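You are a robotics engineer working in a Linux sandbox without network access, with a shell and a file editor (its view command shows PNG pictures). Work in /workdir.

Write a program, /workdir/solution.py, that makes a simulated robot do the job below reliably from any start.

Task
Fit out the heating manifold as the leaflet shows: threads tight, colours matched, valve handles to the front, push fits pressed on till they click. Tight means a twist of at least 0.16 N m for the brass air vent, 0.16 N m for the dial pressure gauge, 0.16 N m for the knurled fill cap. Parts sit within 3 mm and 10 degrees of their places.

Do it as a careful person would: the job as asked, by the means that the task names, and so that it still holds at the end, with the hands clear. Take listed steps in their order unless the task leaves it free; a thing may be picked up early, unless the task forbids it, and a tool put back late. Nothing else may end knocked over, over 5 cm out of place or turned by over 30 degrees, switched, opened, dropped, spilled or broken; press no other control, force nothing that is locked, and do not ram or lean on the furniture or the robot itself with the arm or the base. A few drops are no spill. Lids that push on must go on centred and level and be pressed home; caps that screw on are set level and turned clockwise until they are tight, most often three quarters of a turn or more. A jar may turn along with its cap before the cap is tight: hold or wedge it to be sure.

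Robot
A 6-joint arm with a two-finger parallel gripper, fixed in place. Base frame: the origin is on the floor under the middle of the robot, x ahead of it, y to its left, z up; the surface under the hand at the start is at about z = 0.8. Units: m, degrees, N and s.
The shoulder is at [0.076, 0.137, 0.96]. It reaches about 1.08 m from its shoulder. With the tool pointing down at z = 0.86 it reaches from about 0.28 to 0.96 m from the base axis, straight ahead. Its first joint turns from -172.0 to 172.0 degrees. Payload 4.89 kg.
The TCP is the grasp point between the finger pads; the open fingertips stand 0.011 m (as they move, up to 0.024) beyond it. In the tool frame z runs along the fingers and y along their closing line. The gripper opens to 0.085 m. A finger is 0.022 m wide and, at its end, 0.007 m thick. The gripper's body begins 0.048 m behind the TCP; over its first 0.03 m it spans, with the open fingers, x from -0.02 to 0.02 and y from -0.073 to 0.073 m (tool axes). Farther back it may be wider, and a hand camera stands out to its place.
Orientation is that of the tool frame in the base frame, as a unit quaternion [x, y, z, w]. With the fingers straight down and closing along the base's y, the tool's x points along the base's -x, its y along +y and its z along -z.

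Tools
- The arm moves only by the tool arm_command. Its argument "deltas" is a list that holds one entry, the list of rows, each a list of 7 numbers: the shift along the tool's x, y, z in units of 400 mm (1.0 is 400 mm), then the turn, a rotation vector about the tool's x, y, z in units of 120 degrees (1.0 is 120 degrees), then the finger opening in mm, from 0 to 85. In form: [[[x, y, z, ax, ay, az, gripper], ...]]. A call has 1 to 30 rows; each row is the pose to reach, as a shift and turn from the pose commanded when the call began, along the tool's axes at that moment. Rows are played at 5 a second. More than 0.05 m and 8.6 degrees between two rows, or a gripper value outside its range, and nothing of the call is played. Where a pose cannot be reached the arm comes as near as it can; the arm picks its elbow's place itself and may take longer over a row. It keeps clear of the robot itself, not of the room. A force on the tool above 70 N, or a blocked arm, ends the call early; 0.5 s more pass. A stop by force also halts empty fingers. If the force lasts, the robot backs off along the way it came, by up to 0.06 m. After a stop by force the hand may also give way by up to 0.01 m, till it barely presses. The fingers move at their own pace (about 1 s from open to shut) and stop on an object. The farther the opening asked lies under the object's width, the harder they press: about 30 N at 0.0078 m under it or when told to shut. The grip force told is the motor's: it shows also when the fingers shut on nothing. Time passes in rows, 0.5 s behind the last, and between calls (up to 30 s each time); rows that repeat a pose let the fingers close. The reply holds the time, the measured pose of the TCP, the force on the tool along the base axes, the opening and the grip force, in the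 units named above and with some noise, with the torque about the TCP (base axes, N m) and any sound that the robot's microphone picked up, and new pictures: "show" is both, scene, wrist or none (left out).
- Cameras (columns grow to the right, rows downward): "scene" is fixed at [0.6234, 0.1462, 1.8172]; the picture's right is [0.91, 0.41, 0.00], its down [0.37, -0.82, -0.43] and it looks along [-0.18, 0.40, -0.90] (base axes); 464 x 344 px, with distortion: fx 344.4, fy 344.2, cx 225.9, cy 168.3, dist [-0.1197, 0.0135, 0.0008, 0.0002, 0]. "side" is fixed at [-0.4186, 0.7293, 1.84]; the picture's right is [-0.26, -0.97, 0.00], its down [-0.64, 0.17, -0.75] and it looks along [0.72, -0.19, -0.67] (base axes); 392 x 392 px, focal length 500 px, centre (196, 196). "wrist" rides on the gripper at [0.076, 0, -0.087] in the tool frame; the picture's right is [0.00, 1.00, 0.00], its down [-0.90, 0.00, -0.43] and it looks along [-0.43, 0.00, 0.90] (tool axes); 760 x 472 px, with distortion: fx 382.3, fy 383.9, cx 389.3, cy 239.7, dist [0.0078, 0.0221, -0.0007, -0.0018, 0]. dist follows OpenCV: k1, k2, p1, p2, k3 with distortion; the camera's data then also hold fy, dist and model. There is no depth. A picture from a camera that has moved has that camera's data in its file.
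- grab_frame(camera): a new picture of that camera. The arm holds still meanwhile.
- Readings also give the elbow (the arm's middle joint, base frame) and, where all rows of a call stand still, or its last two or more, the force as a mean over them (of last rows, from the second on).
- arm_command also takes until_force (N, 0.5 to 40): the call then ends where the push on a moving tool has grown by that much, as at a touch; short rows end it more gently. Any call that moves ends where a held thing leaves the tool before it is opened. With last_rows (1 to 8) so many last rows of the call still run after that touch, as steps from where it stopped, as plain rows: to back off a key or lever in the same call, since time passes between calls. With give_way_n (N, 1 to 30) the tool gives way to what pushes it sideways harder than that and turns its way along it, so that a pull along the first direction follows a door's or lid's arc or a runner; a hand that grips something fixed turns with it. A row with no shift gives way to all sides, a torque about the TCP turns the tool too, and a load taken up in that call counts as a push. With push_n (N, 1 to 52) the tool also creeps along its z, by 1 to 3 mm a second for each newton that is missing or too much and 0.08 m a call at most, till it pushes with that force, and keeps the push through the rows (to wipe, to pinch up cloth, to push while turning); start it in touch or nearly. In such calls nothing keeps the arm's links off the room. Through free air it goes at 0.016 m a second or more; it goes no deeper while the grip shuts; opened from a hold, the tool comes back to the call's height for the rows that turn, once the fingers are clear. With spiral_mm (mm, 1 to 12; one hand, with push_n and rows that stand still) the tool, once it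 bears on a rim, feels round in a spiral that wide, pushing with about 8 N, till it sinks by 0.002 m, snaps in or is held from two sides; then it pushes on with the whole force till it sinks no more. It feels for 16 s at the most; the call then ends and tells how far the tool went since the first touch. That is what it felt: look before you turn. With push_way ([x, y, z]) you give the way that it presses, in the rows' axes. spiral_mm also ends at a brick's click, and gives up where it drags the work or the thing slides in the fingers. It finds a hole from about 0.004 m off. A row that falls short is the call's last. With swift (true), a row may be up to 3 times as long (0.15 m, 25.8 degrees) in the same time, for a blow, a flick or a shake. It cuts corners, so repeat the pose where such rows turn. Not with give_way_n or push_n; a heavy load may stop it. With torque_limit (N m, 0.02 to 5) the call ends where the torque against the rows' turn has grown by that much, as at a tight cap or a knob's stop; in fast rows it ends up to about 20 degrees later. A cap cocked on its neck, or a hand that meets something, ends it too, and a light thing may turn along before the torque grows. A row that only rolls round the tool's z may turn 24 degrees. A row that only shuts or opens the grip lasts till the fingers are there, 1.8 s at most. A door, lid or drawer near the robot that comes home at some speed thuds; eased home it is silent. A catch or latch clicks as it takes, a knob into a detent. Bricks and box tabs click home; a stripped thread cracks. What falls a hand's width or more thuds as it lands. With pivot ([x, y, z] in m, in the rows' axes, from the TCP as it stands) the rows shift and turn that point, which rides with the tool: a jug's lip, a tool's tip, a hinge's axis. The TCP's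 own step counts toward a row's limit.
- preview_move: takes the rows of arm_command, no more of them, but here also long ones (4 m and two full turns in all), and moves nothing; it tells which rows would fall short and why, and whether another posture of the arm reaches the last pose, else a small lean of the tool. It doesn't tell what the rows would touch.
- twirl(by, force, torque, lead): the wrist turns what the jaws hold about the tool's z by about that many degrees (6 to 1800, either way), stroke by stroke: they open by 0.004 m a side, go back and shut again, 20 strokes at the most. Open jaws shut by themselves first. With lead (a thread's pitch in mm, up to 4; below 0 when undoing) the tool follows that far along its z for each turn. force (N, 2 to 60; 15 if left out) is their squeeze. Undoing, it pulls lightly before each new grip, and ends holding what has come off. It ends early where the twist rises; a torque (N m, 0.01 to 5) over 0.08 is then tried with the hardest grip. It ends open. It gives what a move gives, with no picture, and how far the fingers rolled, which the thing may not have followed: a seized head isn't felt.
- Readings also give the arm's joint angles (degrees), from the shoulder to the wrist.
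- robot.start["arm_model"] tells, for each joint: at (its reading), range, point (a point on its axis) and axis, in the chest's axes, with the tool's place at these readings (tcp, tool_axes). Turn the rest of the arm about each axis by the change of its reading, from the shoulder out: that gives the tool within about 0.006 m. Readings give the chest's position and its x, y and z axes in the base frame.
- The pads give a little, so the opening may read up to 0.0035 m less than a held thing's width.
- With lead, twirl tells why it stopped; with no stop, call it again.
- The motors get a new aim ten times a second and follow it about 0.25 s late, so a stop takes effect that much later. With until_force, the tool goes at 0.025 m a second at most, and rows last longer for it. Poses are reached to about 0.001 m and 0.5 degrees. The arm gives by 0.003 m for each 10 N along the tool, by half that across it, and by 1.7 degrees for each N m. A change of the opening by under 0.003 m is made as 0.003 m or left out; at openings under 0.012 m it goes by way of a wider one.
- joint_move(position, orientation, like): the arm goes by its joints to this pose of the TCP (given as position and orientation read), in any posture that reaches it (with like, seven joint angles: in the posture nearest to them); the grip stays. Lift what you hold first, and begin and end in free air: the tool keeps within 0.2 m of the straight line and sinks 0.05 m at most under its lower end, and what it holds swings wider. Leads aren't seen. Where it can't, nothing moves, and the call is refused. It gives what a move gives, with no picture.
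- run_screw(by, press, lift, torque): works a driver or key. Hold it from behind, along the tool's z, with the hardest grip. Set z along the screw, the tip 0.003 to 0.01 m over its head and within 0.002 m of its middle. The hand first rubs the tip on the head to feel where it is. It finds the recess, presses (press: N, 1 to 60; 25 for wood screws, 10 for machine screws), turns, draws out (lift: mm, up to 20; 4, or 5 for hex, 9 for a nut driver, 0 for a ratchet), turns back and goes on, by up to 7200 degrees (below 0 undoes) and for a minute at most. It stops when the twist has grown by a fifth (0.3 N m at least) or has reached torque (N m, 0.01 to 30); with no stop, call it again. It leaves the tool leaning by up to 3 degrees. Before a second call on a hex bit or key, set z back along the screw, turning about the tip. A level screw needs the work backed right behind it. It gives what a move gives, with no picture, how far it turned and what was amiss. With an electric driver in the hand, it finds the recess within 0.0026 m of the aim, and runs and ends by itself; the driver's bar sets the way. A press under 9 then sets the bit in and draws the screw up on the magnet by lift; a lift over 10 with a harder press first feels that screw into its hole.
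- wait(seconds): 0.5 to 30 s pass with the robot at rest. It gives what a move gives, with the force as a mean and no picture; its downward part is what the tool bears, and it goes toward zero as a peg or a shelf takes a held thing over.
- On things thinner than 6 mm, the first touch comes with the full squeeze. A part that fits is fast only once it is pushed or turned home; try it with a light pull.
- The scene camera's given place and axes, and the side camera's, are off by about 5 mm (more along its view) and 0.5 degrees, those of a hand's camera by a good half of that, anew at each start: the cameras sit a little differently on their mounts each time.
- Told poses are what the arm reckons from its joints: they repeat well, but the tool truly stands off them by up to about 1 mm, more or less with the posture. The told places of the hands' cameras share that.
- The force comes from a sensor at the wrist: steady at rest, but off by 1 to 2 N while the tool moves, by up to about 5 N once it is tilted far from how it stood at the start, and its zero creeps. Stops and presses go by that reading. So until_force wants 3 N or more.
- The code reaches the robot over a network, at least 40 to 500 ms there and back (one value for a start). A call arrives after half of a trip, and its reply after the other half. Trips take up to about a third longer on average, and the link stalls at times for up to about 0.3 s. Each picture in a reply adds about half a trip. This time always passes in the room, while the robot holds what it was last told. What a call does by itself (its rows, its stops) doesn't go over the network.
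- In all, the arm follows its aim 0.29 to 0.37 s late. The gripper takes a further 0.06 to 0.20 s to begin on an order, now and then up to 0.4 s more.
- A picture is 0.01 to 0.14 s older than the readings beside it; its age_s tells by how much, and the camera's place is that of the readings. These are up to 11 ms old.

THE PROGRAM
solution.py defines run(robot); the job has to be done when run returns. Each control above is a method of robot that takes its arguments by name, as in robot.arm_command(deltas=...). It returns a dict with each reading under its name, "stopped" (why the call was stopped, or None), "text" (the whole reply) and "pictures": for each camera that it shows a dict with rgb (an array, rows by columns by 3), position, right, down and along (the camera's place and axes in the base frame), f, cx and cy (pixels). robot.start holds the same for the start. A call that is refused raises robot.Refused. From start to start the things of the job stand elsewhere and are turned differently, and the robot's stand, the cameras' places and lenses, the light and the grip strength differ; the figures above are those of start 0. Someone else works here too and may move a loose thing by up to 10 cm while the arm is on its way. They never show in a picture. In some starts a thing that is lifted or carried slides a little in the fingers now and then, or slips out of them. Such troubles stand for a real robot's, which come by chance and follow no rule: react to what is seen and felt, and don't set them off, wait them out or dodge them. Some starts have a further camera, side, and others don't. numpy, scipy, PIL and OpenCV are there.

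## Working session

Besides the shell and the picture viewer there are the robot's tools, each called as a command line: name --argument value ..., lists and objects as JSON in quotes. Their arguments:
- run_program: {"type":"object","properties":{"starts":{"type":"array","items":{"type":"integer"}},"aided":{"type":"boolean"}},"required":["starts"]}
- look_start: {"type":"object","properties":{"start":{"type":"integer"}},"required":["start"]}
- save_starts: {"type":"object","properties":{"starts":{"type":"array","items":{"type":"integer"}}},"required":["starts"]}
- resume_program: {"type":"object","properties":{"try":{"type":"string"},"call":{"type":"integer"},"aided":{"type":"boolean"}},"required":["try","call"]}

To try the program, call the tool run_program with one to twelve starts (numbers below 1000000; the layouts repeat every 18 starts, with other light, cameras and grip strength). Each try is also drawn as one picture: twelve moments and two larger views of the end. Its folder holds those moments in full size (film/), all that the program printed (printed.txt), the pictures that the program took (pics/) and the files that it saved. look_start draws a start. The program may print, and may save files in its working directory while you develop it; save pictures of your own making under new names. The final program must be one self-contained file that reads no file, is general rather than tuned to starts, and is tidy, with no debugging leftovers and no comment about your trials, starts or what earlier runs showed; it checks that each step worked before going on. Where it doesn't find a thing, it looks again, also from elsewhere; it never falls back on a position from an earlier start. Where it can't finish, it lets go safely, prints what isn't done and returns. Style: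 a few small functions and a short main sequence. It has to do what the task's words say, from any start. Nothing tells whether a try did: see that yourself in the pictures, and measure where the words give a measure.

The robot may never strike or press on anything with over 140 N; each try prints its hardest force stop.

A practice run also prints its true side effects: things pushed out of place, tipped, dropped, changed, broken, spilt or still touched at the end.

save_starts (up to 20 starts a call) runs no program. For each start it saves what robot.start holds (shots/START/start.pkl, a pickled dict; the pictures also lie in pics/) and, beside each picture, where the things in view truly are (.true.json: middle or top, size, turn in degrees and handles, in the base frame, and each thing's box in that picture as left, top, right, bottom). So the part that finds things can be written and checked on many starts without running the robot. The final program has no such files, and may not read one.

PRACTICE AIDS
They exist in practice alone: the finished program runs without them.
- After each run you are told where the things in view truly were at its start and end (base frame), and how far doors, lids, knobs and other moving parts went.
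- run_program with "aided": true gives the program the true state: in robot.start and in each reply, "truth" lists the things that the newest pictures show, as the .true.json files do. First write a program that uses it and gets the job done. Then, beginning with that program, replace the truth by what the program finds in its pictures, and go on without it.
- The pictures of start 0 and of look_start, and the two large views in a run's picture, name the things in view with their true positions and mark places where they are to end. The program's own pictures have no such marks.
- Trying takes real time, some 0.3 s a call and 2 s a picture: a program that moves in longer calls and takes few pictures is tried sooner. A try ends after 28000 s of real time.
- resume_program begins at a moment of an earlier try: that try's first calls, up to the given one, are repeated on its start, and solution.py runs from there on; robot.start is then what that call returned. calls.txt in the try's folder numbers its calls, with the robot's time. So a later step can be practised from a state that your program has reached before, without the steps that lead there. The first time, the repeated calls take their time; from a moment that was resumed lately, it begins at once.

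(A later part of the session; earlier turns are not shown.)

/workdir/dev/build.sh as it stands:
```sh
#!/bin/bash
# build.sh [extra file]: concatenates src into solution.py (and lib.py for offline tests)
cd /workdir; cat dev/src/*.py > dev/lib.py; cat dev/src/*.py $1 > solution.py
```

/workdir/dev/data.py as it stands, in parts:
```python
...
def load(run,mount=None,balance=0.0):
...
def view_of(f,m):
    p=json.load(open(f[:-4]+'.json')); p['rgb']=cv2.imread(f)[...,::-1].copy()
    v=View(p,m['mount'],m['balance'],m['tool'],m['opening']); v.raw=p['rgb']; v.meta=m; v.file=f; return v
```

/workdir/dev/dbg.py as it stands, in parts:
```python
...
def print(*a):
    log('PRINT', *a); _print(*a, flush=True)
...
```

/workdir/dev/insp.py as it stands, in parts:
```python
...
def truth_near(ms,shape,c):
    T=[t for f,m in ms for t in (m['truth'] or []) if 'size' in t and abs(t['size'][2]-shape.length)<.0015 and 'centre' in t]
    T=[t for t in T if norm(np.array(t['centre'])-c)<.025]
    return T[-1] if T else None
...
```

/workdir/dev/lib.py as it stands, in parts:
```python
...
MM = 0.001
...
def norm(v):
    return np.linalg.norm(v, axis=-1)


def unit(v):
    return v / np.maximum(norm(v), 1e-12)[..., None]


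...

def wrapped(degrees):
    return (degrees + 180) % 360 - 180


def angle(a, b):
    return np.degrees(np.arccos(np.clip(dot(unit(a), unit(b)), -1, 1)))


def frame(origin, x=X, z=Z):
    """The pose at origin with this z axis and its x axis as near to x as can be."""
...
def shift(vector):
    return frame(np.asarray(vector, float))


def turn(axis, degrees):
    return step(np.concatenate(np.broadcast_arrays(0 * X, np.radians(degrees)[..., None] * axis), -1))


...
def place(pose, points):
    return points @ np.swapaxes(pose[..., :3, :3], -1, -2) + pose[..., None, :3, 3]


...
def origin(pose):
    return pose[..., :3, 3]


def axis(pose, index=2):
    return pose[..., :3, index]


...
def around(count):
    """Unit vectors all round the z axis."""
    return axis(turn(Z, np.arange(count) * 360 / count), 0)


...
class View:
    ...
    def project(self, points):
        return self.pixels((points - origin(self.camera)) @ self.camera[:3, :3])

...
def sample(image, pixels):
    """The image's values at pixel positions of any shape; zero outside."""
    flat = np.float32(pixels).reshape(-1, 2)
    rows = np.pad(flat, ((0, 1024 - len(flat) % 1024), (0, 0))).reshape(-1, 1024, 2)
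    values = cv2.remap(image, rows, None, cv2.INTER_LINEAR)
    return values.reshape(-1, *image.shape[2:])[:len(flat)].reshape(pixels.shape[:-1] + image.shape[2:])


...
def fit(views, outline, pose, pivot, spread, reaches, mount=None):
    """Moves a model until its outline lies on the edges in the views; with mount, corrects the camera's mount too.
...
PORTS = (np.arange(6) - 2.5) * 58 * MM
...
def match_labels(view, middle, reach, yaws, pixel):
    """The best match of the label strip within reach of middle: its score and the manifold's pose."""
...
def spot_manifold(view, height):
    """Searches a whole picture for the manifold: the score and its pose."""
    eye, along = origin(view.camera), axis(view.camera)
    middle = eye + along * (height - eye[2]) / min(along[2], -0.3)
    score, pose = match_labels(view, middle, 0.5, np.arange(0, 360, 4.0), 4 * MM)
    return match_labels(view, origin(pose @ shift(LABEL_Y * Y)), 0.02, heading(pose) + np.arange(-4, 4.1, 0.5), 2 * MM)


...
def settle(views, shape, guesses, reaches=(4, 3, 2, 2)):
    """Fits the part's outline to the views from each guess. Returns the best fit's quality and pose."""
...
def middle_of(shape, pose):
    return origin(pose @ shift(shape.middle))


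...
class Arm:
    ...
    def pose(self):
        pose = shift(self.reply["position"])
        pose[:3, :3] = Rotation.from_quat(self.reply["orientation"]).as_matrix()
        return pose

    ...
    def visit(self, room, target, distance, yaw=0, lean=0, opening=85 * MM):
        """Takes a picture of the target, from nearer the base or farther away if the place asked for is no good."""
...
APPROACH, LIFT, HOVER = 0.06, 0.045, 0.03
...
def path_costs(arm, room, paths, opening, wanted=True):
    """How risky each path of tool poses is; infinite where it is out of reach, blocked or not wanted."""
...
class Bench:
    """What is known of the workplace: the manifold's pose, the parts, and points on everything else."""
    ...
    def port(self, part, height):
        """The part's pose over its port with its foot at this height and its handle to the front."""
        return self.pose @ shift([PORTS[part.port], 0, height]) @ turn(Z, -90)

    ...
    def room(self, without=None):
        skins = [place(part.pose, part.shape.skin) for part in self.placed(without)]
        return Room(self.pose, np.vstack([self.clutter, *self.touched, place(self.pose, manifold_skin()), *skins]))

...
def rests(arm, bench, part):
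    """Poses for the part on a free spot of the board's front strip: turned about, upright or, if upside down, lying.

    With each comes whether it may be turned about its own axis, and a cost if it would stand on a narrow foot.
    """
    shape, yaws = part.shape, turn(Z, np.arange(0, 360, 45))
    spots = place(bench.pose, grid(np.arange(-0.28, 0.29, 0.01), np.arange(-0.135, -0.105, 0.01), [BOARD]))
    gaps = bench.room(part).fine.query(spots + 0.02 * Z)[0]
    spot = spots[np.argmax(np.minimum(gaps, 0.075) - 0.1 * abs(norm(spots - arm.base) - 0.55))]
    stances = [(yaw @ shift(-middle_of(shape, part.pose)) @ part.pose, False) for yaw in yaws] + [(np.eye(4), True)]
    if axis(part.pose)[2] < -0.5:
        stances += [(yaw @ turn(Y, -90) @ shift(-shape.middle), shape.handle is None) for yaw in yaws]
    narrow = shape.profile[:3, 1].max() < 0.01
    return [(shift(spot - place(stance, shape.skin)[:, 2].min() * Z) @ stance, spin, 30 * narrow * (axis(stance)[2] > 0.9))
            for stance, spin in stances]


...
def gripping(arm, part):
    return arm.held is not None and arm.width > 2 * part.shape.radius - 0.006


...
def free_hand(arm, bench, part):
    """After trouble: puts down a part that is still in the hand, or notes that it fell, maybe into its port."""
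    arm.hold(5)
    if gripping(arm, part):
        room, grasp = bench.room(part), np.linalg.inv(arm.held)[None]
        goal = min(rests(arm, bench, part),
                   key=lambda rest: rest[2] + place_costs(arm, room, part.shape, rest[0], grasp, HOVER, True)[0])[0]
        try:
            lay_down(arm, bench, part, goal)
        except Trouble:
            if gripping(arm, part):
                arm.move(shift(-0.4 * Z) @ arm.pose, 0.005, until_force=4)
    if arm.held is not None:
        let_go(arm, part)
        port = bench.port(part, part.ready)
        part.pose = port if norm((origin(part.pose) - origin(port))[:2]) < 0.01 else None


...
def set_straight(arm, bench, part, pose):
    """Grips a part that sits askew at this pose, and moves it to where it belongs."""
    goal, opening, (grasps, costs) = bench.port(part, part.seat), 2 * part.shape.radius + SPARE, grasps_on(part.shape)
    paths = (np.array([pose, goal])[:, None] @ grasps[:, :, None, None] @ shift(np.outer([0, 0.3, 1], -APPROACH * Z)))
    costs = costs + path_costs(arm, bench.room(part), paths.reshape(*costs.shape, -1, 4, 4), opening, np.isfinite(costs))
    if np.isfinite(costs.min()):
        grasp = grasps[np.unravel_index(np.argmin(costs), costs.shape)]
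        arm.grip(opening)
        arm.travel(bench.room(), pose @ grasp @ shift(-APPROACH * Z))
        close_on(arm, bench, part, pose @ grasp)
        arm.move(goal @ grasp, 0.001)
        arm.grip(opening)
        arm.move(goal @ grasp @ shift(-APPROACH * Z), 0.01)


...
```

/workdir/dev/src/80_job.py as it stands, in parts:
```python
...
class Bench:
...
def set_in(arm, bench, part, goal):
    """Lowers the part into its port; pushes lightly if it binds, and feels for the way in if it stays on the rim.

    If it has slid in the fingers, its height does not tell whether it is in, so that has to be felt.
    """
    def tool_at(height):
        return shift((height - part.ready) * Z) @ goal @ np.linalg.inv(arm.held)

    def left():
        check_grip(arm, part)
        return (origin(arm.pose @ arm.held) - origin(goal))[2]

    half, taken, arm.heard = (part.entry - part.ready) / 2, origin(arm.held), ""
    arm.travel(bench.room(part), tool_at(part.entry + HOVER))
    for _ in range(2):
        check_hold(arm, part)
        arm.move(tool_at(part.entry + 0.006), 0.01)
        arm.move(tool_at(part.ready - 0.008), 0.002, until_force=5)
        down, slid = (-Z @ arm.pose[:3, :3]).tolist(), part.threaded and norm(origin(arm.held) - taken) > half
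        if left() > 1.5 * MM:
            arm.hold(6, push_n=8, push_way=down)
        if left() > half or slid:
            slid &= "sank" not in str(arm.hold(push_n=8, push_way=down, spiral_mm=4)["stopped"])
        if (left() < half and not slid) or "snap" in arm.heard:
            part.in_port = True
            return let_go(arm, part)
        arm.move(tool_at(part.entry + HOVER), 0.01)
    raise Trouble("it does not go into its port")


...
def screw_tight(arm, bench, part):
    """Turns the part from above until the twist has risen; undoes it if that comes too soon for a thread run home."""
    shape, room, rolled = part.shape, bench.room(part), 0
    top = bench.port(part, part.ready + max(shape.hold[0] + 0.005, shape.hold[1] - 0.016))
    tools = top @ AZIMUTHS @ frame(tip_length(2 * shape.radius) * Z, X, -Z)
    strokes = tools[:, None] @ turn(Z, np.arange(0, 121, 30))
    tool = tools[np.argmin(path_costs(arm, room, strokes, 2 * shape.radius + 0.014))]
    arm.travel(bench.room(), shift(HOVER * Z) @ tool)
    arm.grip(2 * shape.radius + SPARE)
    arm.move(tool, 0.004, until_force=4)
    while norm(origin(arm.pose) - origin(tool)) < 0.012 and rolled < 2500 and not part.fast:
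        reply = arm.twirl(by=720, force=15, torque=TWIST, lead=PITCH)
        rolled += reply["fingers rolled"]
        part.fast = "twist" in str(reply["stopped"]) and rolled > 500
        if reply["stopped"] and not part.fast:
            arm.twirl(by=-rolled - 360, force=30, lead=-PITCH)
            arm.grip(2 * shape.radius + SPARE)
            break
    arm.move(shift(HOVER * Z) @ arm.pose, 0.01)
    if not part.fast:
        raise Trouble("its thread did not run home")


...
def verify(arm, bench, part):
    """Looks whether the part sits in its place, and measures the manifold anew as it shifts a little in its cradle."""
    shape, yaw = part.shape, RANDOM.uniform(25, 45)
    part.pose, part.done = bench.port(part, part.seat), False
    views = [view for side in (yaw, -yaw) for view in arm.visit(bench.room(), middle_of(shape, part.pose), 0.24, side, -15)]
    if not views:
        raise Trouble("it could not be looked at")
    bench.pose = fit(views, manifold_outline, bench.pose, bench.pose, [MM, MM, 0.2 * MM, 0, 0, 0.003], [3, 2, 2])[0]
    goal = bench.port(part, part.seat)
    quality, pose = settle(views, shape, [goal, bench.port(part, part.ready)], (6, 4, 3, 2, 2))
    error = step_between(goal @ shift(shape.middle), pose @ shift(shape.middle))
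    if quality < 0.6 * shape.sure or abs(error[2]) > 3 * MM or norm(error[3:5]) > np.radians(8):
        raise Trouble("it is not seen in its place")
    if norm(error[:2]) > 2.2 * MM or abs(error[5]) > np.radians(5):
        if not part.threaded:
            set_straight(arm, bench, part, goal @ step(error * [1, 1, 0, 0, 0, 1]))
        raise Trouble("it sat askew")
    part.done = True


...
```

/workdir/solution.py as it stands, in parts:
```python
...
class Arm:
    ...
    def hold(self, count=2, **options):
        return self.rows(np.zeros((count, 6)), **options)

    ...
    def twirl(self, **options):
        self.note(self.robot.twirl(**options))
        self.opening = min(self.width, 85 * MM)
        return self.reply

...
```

```bash
cd /workdir; grep -n "set_in cap on the blue tail" -A22 runs/017_start72/log.txt | grep -v settle | cut -c1-190; cd dev; python3 - <<'E'
import pickle
m=pickle.load(open('/workdir/runs/017_start72/meta.pkl','rb'))
for t in m[-1]['truth']: print({k:v for k,v in t.items() if k!='box'})
E
```

```text
383:1316.6 #487 set_in cap on the blue tail cpu 133
384-1321.8 #488 check_hold cap on the blue tail cpu 133
385-1322.7       change [-0.3 -0.2  0.2 -0.1  0.1 -0. ] width 24.1
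386-1322.7       before mid [-29.4   2.  229.4] axis [-0.0, -0.0, 1.0] | off truth [-0.2 -0.9  1.8] tilt 0/0 yaw -29.0
387-1322.7       after  mid [-29.2   1.7 229.5] axis [-0.01, -0.0, 1.0] | off truth [-0.  -1.2  2. ] tilt 0/0 yaw -29.0
388-1325.9     #491 {'until_force': 5} foot [-28.2  -0.3 188.4] roll -4 stopped=row 6: F force=[-0.8, -1.2, 0.6] gripper=0.0241
389-1327.7     #492 {'push_n': 8} foot [-28.9  -0.5 182.9] roll -4 force=[-1.4, -0.9, -0.1] gripper=0.0241
390-1339.1     #493 {'push_n': 8, 'spiral_mm': 4} foot [-30.9   1.7 170.4] roll -4 stopped=row 2: it sank and bears again, or is held from two sides heard=snap force=[-0.4, -3.8, 0.3] grippe
391-1339.1 #493 let_go cap on the blue tail cpu 133
392-1342.3 #495 press_home cap on the blue tail cpu 133
393-1348.8     #498 {'until_force': 28} tcp [-28.    0.2 218. ] roll -4 stopped=row 17: F force=[-1.3, -1.6, 2.3] gripper=0.0
394-1350.1 #499 verify blue valve cpu 133
396-1359.0       VERIFY blue valve 1.07 [ 0.1 -0.1  1.4  1.3 -1.5 -3.9]  off truth [-1.1  0.   1.5] tilt 2/2 yaw -48.0
397-1359.0 #504 verify cap on the blue tail cpu 134
399-1367.3       VERIFY cap on the blue tail 0.87 [-1.5 -0.2 -0.3 -2.3  4.2 -0. ]  off truth [ 0.  -1.  -0.4] tilt 5/2 yaw -29.0
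400-1367.3 #508 inspect cap on the yellow tail cpu 134
405-1375.4       mid [  38.4 -289.6   -0.5] axis [-0.0, -0.0, 1.0] | off truth [-1.1  0.4  1.9] tilt 0/0 yaw -158.0
{'name': 'brass air vent', 'centre': [0.495, 0.701, 0.903], 'size': [0.032, 0.032, 0.067], 'yaw': -121.0, 'tilt': 0, 'foot_top_z': [0.869, 0.936]}
{'name': 'dial pressure gauge', 'centre': [0.659, 0.537, 0.891], 'size': [0.044, 0.044, 0.044], 'yaw': -3.0, 'tilt': 0, 'foot_top_z': [0.869, 0.913]}
{'name': 'knurled fill cap', 'centre': [0.7, 0.495, 0.881], 'size': [0.027, 0.027, 0.017], 'yaw': 157.0, 'tilt': 0, 'foot_top_z': [0.872, 0.889]}
{'name': 'red push fit valve', 'centre': [0.532, 0.655, 0.903], 'size': [0.026, 0.038, 0.06], 'yaw': -43.0, 'tilt': 0, 'foot_top_z': [0.873, 0.933]}
{'name': 'blue push fit valve', 'centre': [0.573, 0.615, 0.903], 'size': [0.026, 0.038, 0.06], 'yaw': -48.0, 'tilt': 2, 'foot_top_z': [0.873, 0.934]}
{'name': 'yellow push fit valve', 'centre': [0.614, 0.573, 0.903], 'size': [0.026, 0.038, 0.06], 'yaw': -46.0, 'tilt': 0, 'foot_top_z': [0.873, 0.933]}
{'name': 'red banded pipe tail', 'centre': [0.537, 0.66, 0.958], 'size': [0.015, 0.015, 0.09], 'yaw': -64.0, 'tilt': 0, 'foot_top_z': [0.913, 1.003]}
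{'name': 'blue banded pipe tail', 'centre': [0.578, 0.621, 0.958], 'size': [0.015, 0.015, 0.09], 'yaw': -24.0, 'tilt': 2, 'foot_top_z': [0.913, 1.004]}
{'name': 'yellow banded pipe tail', 'centre': [0.618, 0.578, 0.958], 'size': [0.015, 0.015, 0.09], 'yaw': -30.0, 'tilt': 0, 'foot_top_z': [0.913, 1.003]}
{'name': 'white push fit cap', 'centre': [0.618, 0.578, 0.996], 'size': [0.025, 0.025, 0.026], 'yaw': -138.0, 'tilt': 0, 'foot_top_z': [0.983, 1.009]}
{'name': 'white push fit cap', 'centre': [0.578, 0.622, 0.996], 'size': [0.025, 0.025, 0.026], 'yaw': -29.0, 'tilt': 2, 'foot_top_z': [0.983, 1.01]}
{'name': 'white push fit cap', 'centre': [0.537, 0.66, 0.996], 'size': [0.025, 0.025, 0.026], 'yaw': 117.0, 'tilt': 0, 'foot_top_z': [0.983, 1.009]}
{'name': 'heating manifold', 'centre': [0.598, 0.598, 0.851], 'size': [0.36, 0.1, 0.084], 'yaw': -45.0, 'tilt': 0, 'foot_top_z': [0.809, 0.892]}
{'name': 'manifold kit board', 'centre': [0.573, 0.573, 0.819], 'size': [0.66, 0.28, 0.039], 'yaw': -45.0, 'tilt': 0, 'foot_top_z': [0.8, 0.839]}
{'name': 'manifold leaflet', 'centre': [0.766, 0.747, 0.933], 'size': [0.42, 0.193, 0.265], 'yaw': -46.0, 'tilt': 0, 'foot_top_z': [0.8, 1.065]}
{'name': 'drill driver chuck', 'centre': [0.337, 0.917, 1.007], 'moves': 'turns', 'axis': [0.71, 0.71, 0.0], 'pivot': [0.368, 0.948, 1.007], 'now': -0.0, 'shut_open': [0.0, 360.0]}
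```

```bash
cd /workdir/dev; cat > t36.py <<'E'
from insp import *
import sys
from multiprocessing import Pool
np.set_printoptions(precision=1)
def job(run):
    d='/workdir/runs/'+run; meta=pickle.load(open(d+'/meta.pkl','rb')); out=[]
    F=sorted(glob.glob(d+'/pics/*_wrist.png'),key=lambda f:int(os.path.basename(f).split('_')[0]))[1:]
    ms=[(f,m) for f,m in zip(F,meta) if m['tag']=='verify']
    for a,b in zip(ms[::2],ms[1::2]):
        name=a[1]['part']
        if not name.endswith('tail'): continue
        V=[view_of(*a),view_of(*b)]; B=Bench(a[1]['bench']); part=next(p for p in B.parts if p.name==name); shape=part.shape
        B.pose=fit(V,manifold_outline,B.pose,B.pose,[MM,MM,.2*MM,0,0,.003],[3,2,2])[0]
        goal=B.port(part,part.seat); t=truth_near([b],shape,middle_of(shape,goal))
        T=b[1]['truth']; man=[x for x in T if x['name']=='heating manifold']
        if not t or not man: continue
        te=((np.array(t['centre'])-man[0]['centre'])@turn(Z,np.array(-45.))[:3,:3]-PORTS[part.port]*X)[:2]*1e3
        row=[]
        for G in ([goal,B.port(part,part.ready)],[goal,B.port(part,part.ready),*(shift(.003*around(6))@goal)]):
            q,p=settle(V,shape,G,(6,4,3,2,2))
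            if len(G)>2: q,p=settle(V,shape,[p,frame(origin(p@shift(shape.middle)),X,Z)@shift(-shape.middle)])
            e=(middle_of(shape,p)-middle_of(shape,goal))@B.pose[:3,:3]*1e3; row.append((q,e,angle(axis(p),Z)))
        out.append((run,name,te,row))
    return out
if __name__=='__main__':
    R=sum(Pool(8).map(job,[os.path.basename(r) for r in sorted(glob.glob('/workdir/runs/01[67]_*'))]),[])
    pickle.dump(R,open('t36.pkl','wb'))
    for cap in (0,1):
        S=[r for r in R if r[1].startswith('cap')==cap]
        print('cap' if cap else 'tail',len(S),'true lateral',np.percentile([norm(r[2]) for r in S],[50,80,95,100]))
        for k in (0,1):
            D=np.array([r[3][k][1][:2]-r[2] for r in S]); print(k,'bias',D.mean(0),'sd',D.std(0),'max',abs(D).max(0),'meas',np.percentile([norm(r[3][k][1][:2]) for r in S],[50,80,95,100]),'z',np.percentile([r[3][k][1][2] for r in S],[0,50,100]),'q',np.round(np.percentile([r[3][k][0] for r in S],[0,10,50]),2).tolist())
    for r in R:
        if norm(r[2])>1.9 or any(norm(x[1][:2])>1.6 for x in r[3]): print(r[0],r[1],r[2],*['| %.2f %s %.0f'%x for x in r[3]])
E
nproc; OMP_NUM_THREADS=1 python3 -u t36.py
```

```text
2
tail 46 true lateral [0.7 0.7 0.7 0.7]
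0 bias [0.2 0.1] sd [0.7 0.8] max [1.2 2.4] meas [0.6 1.1 1.6 1.9] z [-1.7  0.4  1.8] q [1.19, 1.3, 1.4]
1 bias [0.1 0.2] sd [0.7 1. ] max [1.6 3. ] meas [0.7 1.1 1.6 2.3] z [-1.5  0.4  3.2] q [1.24, 1.31, 1.41]
cap 44 true lateral [0.7 0.7 1.6 3.5]
0 bias [ 0.3 -0. ] sd [0.7 0.7] max [1.9 1.6] meas [0.7 0.9 1.3 1.8] z [-0.4  0.7  2.3] q [0.87, 1.37, 1.57]
1 bias [0.3 0. ] sd [0.6 0.6] max [1.3 1.6] meas [0.7 1.  1.4 2.9] z [-0.1  0.8  2.3] q [1.22, 1.4, 1.6]
016_start82 yellow tail [-0.   0.7] | 1.32 [0.7 1.7 1.5] 2 | 1.31 [ 1.2 -0.4 -0.6] 1
017_start72 red tail [ 0.  -0.7] | 1.32 [-0.2 -1.6  1.7] 3 | 1.34 [-0.7 -0.8  1.2] 3
017_start72 cap on the blue tail [-2.1  2.8] | 0.87 [-0.2  1.5 -0.3] 5 | 1.40 [-1.4  2.6  1.7] 2
017_start73 cap on the blue tail [1.4 0.7] | 1.42 [1.5 1.1 0.8] 0 | 1.41 [1.5 1.1 0.8] 1
017_start74 yellow tail [-0.7  0. ] | 1.34 [ 0.2  1.5 -0.4] 1 | 1.35 [ 0.2  1.6 -0.4] 1
017_start83 cap on the red tail [ 0.  -2.1] | 1.64 [ 0.5 -0.5  0.9] 1 | 1.71 [ 0.5 -0.5  0.9] 1
017_start87 yellow tail [ 0.7 -0. ] | 1.27 [0.3 0.5 1. ] 1 | 1.27 [-0.7  1.7  1.4] 0
017_start89 yellow tail [-0.  -0.7] | 1.23 [-0.2  1.7 -0.7] 2 | 1.24 [ 0.3  2.3 -0.1] 0
```

```bash
cd /workdir/dev; python3 - <<'E'
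def sub(f,a,b):
    s=open('src/'+f).read(); assert s.count(a)==1,(f,a); open('src/'+f,'w').write(s.replace(a,b))
J='80_job.py'
sub(J,'''    half, taken, arm.heard = (part.entry - part.ready) / 2, origin(arm.held), ""
''','''    depth, taken, arm.heard = part.entry - part.ready, origin(arm.held), ""
''')
sub(J,'''        down, slid = (-Z @ arm.pose[:3, :3]).tolist(), part.threaded and norm(origin(arm.held) - taken) > half
        if left() > 1.5 * MM:
            arm.hold(6, push_n=8, push_way=down)
        if left() > half or slid:
            slid &= "sank" not in str(arm.hold(push_n=8, push_way=down, spiral_mm=4)["stopped"])
        if (left() < half and not slid) or "snap" in arm.heard:
''','''        push, before, felt = {"push_n": 8, "push_way": (-Z @ arm.pose[:3, :3]).tolist()}, np.inf, False
        while 1.5 * MM < left() < before - MM:
            before = left()
            arm.hold(6, **push)
        slid = part.threaded and norm(origin(arm.held) - taken) > depth / 2
        if left() > depth / 2 or slid:
            felt = "sank" in str(arm.hold(spiral_mm=4, **push)["stopped"]) and part.threaded
        if (left() < 0.8 * depth if felt else left() < depth / 2 and not slid) or "snap" in arm.heard:
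''')
sub(J,'arm.twirl(by=-rolled - 360, force=30','arm.twirl(by=-min(rolled + 360, 1800), force=30')
sub(J,'''    quality, pose = settle(views, shape, [goal, bench.port(part, part.ready)], (6, 4, 3, 2, 2))
''','''    quality, pose = settle(views, shape, [goal, bench.port(part, part.ready)], (6, 4, 3, 2, 2))
    if quality < shape.sure:
        quality, pose = settle(views, shape, [pose, *shift(3 * MM * around(6)) @ goal], (6, 4, 3, 2, 2))
''')
E
./build.sh; cd ..; awk 'length>120{print FILENAME": "FNR": "length}' solution.py; python3 -m pyflakes solution.py 2>&1 | head; grep -h "VERIFY" runs/01[67]*/log.txt | awk '{n=$3" "$4; if($3=="cap")n="cap"; for(i=4;i<=8;i++) if($i ~ /^[0-9]\.[0-9][0-9]$/){q=$i;break}; if(!(n in mn)||q<mn[n])mn[n]=q; s[n]+=q;c[n]++} END{for(k in mn)print k,mn[k],s[k]/c[k],c[k]}'
```

```text
solution.py: 209: 122
solution.py: 212: 121
solution.py: 410: 121
solution.py: 586: 121
solution.py: 623: 121
solution.py: 664: 121
solution.py: 783: 123
solution.py: 876: 121
solution.py: 1020: 121
solution.py: 1160: 123
solution.py: 1376: 121
solution.py: 1391: 124
python3.13: No module named pyflakes
blue valve 1.07 1.22489 45
fill cap 1.21 1.29375 16
cap 0.87 1.55568 44
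yellow tail 1.21 1.31875 16
red tail 1.30 1.4475 16
blue tail 1.20 1.37643 14
pressure gauge 0.99 1.1575 16
red valve 1.06 1.1736 50
air vent 1.27 1.37312 16
yellow valve 1.00 1.14042 48
```

```bash
cd /workdir; awk 'length>120{print FNR": "$0}' solution.py; python3 - <<'E'
import ast,re,collections
s=open('/workdir/solution.py').read(); t=ast.parse(s)
names=[]
for n in ast.walk(t):
    if isinstance(n,(ast.FunctionDef,ast.ClassDef)): names.append(n.name)
    if isinstance(n,ast.Name) and isinstance(n.ctx,ast.Store): names.append(n.id)
    if isinstance(n,ast.arg): names.append(n.arg)
    if isinstance(n,ast.alias): names.append(n.asname or n.name)
    if isinstance(n,ast.Attribute) and isinstance(n.ctx,ast.Store): names.append(n.attr)
print([n for n in set(names) if len(re.findall(r'\b%s\b'%n,s))<2])
for f in ast.walk(t):
    if isinstance(f,ast.FunctionDef):
        st={n.id for n in ast.walk(f) if isinstance(n,ast.Name) and isinstance(n.ctx,ast.Store)}|{a.arg for a in f.args.args}
        ld={n.id for n in ast.walk(f) if isinstance(n,ast.Name) and isinstance(n.ctx,ast.Load)}
        if st-ld-{'_','self'}: print(f.name,st-ld-{'_','self'})
E
```

```text
209:         """For each material and pixel: by how much the pixel's tones speak for that material, as 40 times a logarithm."""
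212:             off = (self.tones - np.float32(mean)) @ np.float32([[1, 0, 0], [0, 1, 0], [0, -slope, 1]] / np.array(spread))
410:             spots += [(*start + (end - start) * (k + 0.5) / count, *unit(end - start), norm(end - start) / count, row[2])
586:     """How much darker a cap is at the grey ring by its foot than just above and below it, which tells its ends apart."""
623:         contrast = sum(cv2.GaussianBlur(mean, (0, 0), size) - cv2.GaussianBlur(mean, (0, 0), 3 * size) for mean in means)
664:         return sample(view.free, view.project(point + 0.025 * around(8))).mean() ** 2 / norm(origin(view.camera) - point)
783:             self.load = np.c_[place(held, np.outer(np.linspace(0.2, 0.85, 4), shape.length * Z)), np.full(4, shape.radius)]
876:             bump = np.interp(np.arange(last + 1), [max(middle - width, 0), middle, min(middle + width, last)], [0, 1, 0])
1020:         """Keeps the points that are not on the manifold, on a part or stray by one. Tall things tip and get a margin."""
1160:     return [(shift(spot - place(stance, shape.skin)[:, 2].min() * Z) @ stance, spin, 30 * narrow * (axis(stance)[2] > 0.9))
1376:     costs = costs + path_costs(arm, bench.room(part), paths.reshape(*costs.shape, -1, 4, 4), opening, np.isfinite(costs))
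1391:     views = [view for side in (yaw, -yaw) for view in arm.visit(bench.room(), middle_of(shape, part.pose), 0.24, side, -15)]
['wrapped']
spot_manifold {'score'}
```

```bash
cd /workdir/dev; python3 - <<'E'
def sub(f,a,b):
    s=open('src/'+f).read(); assert s.count(a)==1,(f,a); open('src/'+f,'w').write(s.replace(a,b))
sub('00_head.py','''def wrapped(degrees):
    return (degrees + 180) % 360 - 180


''','')
sub('20_view.py','''"""For each material and pixel: by how much the pixel's tones speak for that material, as 40 times a logarithm."""''','''"""For each material and pixel: how much the pixel's tones speak for it, as 40 times a logarithm."""''')
sub('20_view.py','''            off = (self.tones - np.float32(mean)) @ np.float32([[1, 0, 0], [0, 1, 0], [0, -slope, 1]] / np.array(spread))
''','''            scale = np.float32([[1, 0, 0], [0, 1, 0], [0, -slope, 1]] / np.array(spread))
            off = (self.tones - np.float32(mean)) @ scale
''')
sub('30_manifold.py','''    score, pose = match_labels(view, middle, 0.5, np.arange(0, 360, 4.0), 4 * MM)
''','''    pose = match_labels(view, middle, 0.5, np.arange(0, 360, 4.0), 4 * MM)[1]
''')
sub('40_parts.py','''            spots += [(*start + (end - start) * (k + 0.5) / count, *unit(end - start), norm(end - start) / count, row[2])
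                      for k in range(count)]
''','''            piece = (end - start) / count
            spots += [(*start + piece * (k + 0.5), *unit(piece), norm(piece), row[2]) for k in range(count)]
''')
sub('45_find.py','''"""How much darker a cap is at the grey ring by its foot than just above and below it, which tells its ends apart."""''','''"""How much darker a cap is at the grey ring by its foot than just above and below; it tells its ends apart."""''')
sub('45_find.py','''        contrast = sum(cv2.GaussianBlur(mean, (0, 0), size) - cv2.GaussianBlur(mean, (0, 0), 3 * size) for mean in means)
''','''        contrast = sum(cv2.GaussianBlur(mean, (0, 0), size) - cv2.GaussianBlur(mean, (0, 0), 3 * size)
                       for mean in means)
''')
sub('45_find.py','''        return sample(view.free, view.project(point + 0.025 * around(8))).mean() ** 2 / norm(origin(view.camera) - point)
''','''        shown = sample(view.free, view.project(point + 0.025 * around(8))).mean()
        return shown ** 2 / norm(origin(view.camera) - point)
''')
sub('60_motion.py','''            self.load = np.c_[place(held, np.outer(np.linspace(0.2, 0.85, 4), shape.length * Z)), np.full(4, shape.radius)]
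''','''            centres = place(held, np.outer(np.linspace(0.2, 0.85, 4), shape.length * Z))
            self.load = np.c_[centres, np.full(4, shape.radius)]
''')
sub('60_motion.py','''            bump = np.interp(np.arange(last + 1), [max(middle - width, 0), middle, min(middle + width, last)], [0, 1, 0])
''','''            bump = np.interp(range(last + 1), [max(middle - width, 0), middle, min(middle + width, last)], [0, 1, 0])
''')
J='80_job.py'
sub(J,'''"""Keeps the points that are not on the manifold, on a part or stray by one. Tall things tip and get a margin."""''','''"""Keeps the points that are not on the manifold, on a part or stray by one. Tall things get a margin."""''')
sub(J,'''    narrow = shape.profile[:3, 1].max() < 0.01
    return [(shift(spot - place(stance, shape.skin)[:, 2].min() * Z) @ stance, spin, 30 * narrow * (axis(stance)[2] > 0.9))
''','''    wobble = 30 * (shape.profile[:3, 1].max() < 0.01)
    return [(shift(spot - place(stance, shape.skin)[:, 2].min() * Z) @ stance, spin, wobble * (axis(stance)[2] > 0.9))
''')
sub(J,'''    paths = (np.array([pose, goal])[:, None] @ grasps[:, :, None, None] @ shift(np.outer([0, 0.3, 1], -APPROACH * Z)))
    costs = costs + path_costs(arm, bench.room(part), paths.reshape(*costs.shape, -1, 4, 4), opening, np.isfinite(costs))
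''','''    paths = np.array([pose, goal])[:, None] @ grasps[:, :, None, None] @ shift(np.outer([0, 0.3, 1], -APPROACH * Z))
    paths = paths.reshape(*costs.shape, -1, 4, 4)
    costs = costs + path_costs(arm, bench.room(part), paths, opening, np.isfinite(costs))
''')
sub(J,'''    views = [view for side in (yaw, -yaw) for view in arm.visit(bench.room(), middle_of(shape, part.pose), 0.24, side, -15)]
''','''    middle = middle_of(shape, part.pose)
    views = [view for side in (yaw, -yaw) for view in arm.visit(bench.room(), middle, 0.24, side, -15)]
''')
sub(J,'''        except Trouble:
            if gripping(arm, part):''','''        except (Trouble, arm.robot.Refused):
            if gripping(arm, part):''')
E
./build.sh dev/dbg.py; awk 'length>120{print FNR": "length}' lib.py; grep -n "wrapped" *.py src/* | head -3; OMP_NUM_THREADS=1 python3 -u t35.py 017_start89
```

```text
lib_snapshot.py:37:def wrapped(degrees):
start89 blue tail 5 tilt 94 1.54 [ 1.04 -0.41  0.54] | 1.34 [ 0.95 -0.33  0.23] [ 0.   -1.   -0.08] flipped q 1.18 2s
start89 blue tail 5 tilt 94 1.56 [ 0.99 -0.4   0.53] | 1.32 [ 0.96 -0.36  0.24] [ 0.   -1.   -0.08] flipped q 1.20 1s
start89 blue tail 2 tilt 147 0.57 [  56.36   38.17 -110.35] | 0.47 [  56.09   34.73 -113.  ] [ 0.12  0.3  -0.95] flipped q 0.31 6s
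start89 blue tail 2 tilt 147 0.60 [  56.61   41.95 -117.69] | 0.58 [  49.36   46.47 -121.7 ] [ 0.03  0.29 -0.96] flipped q 0.19 6s
```

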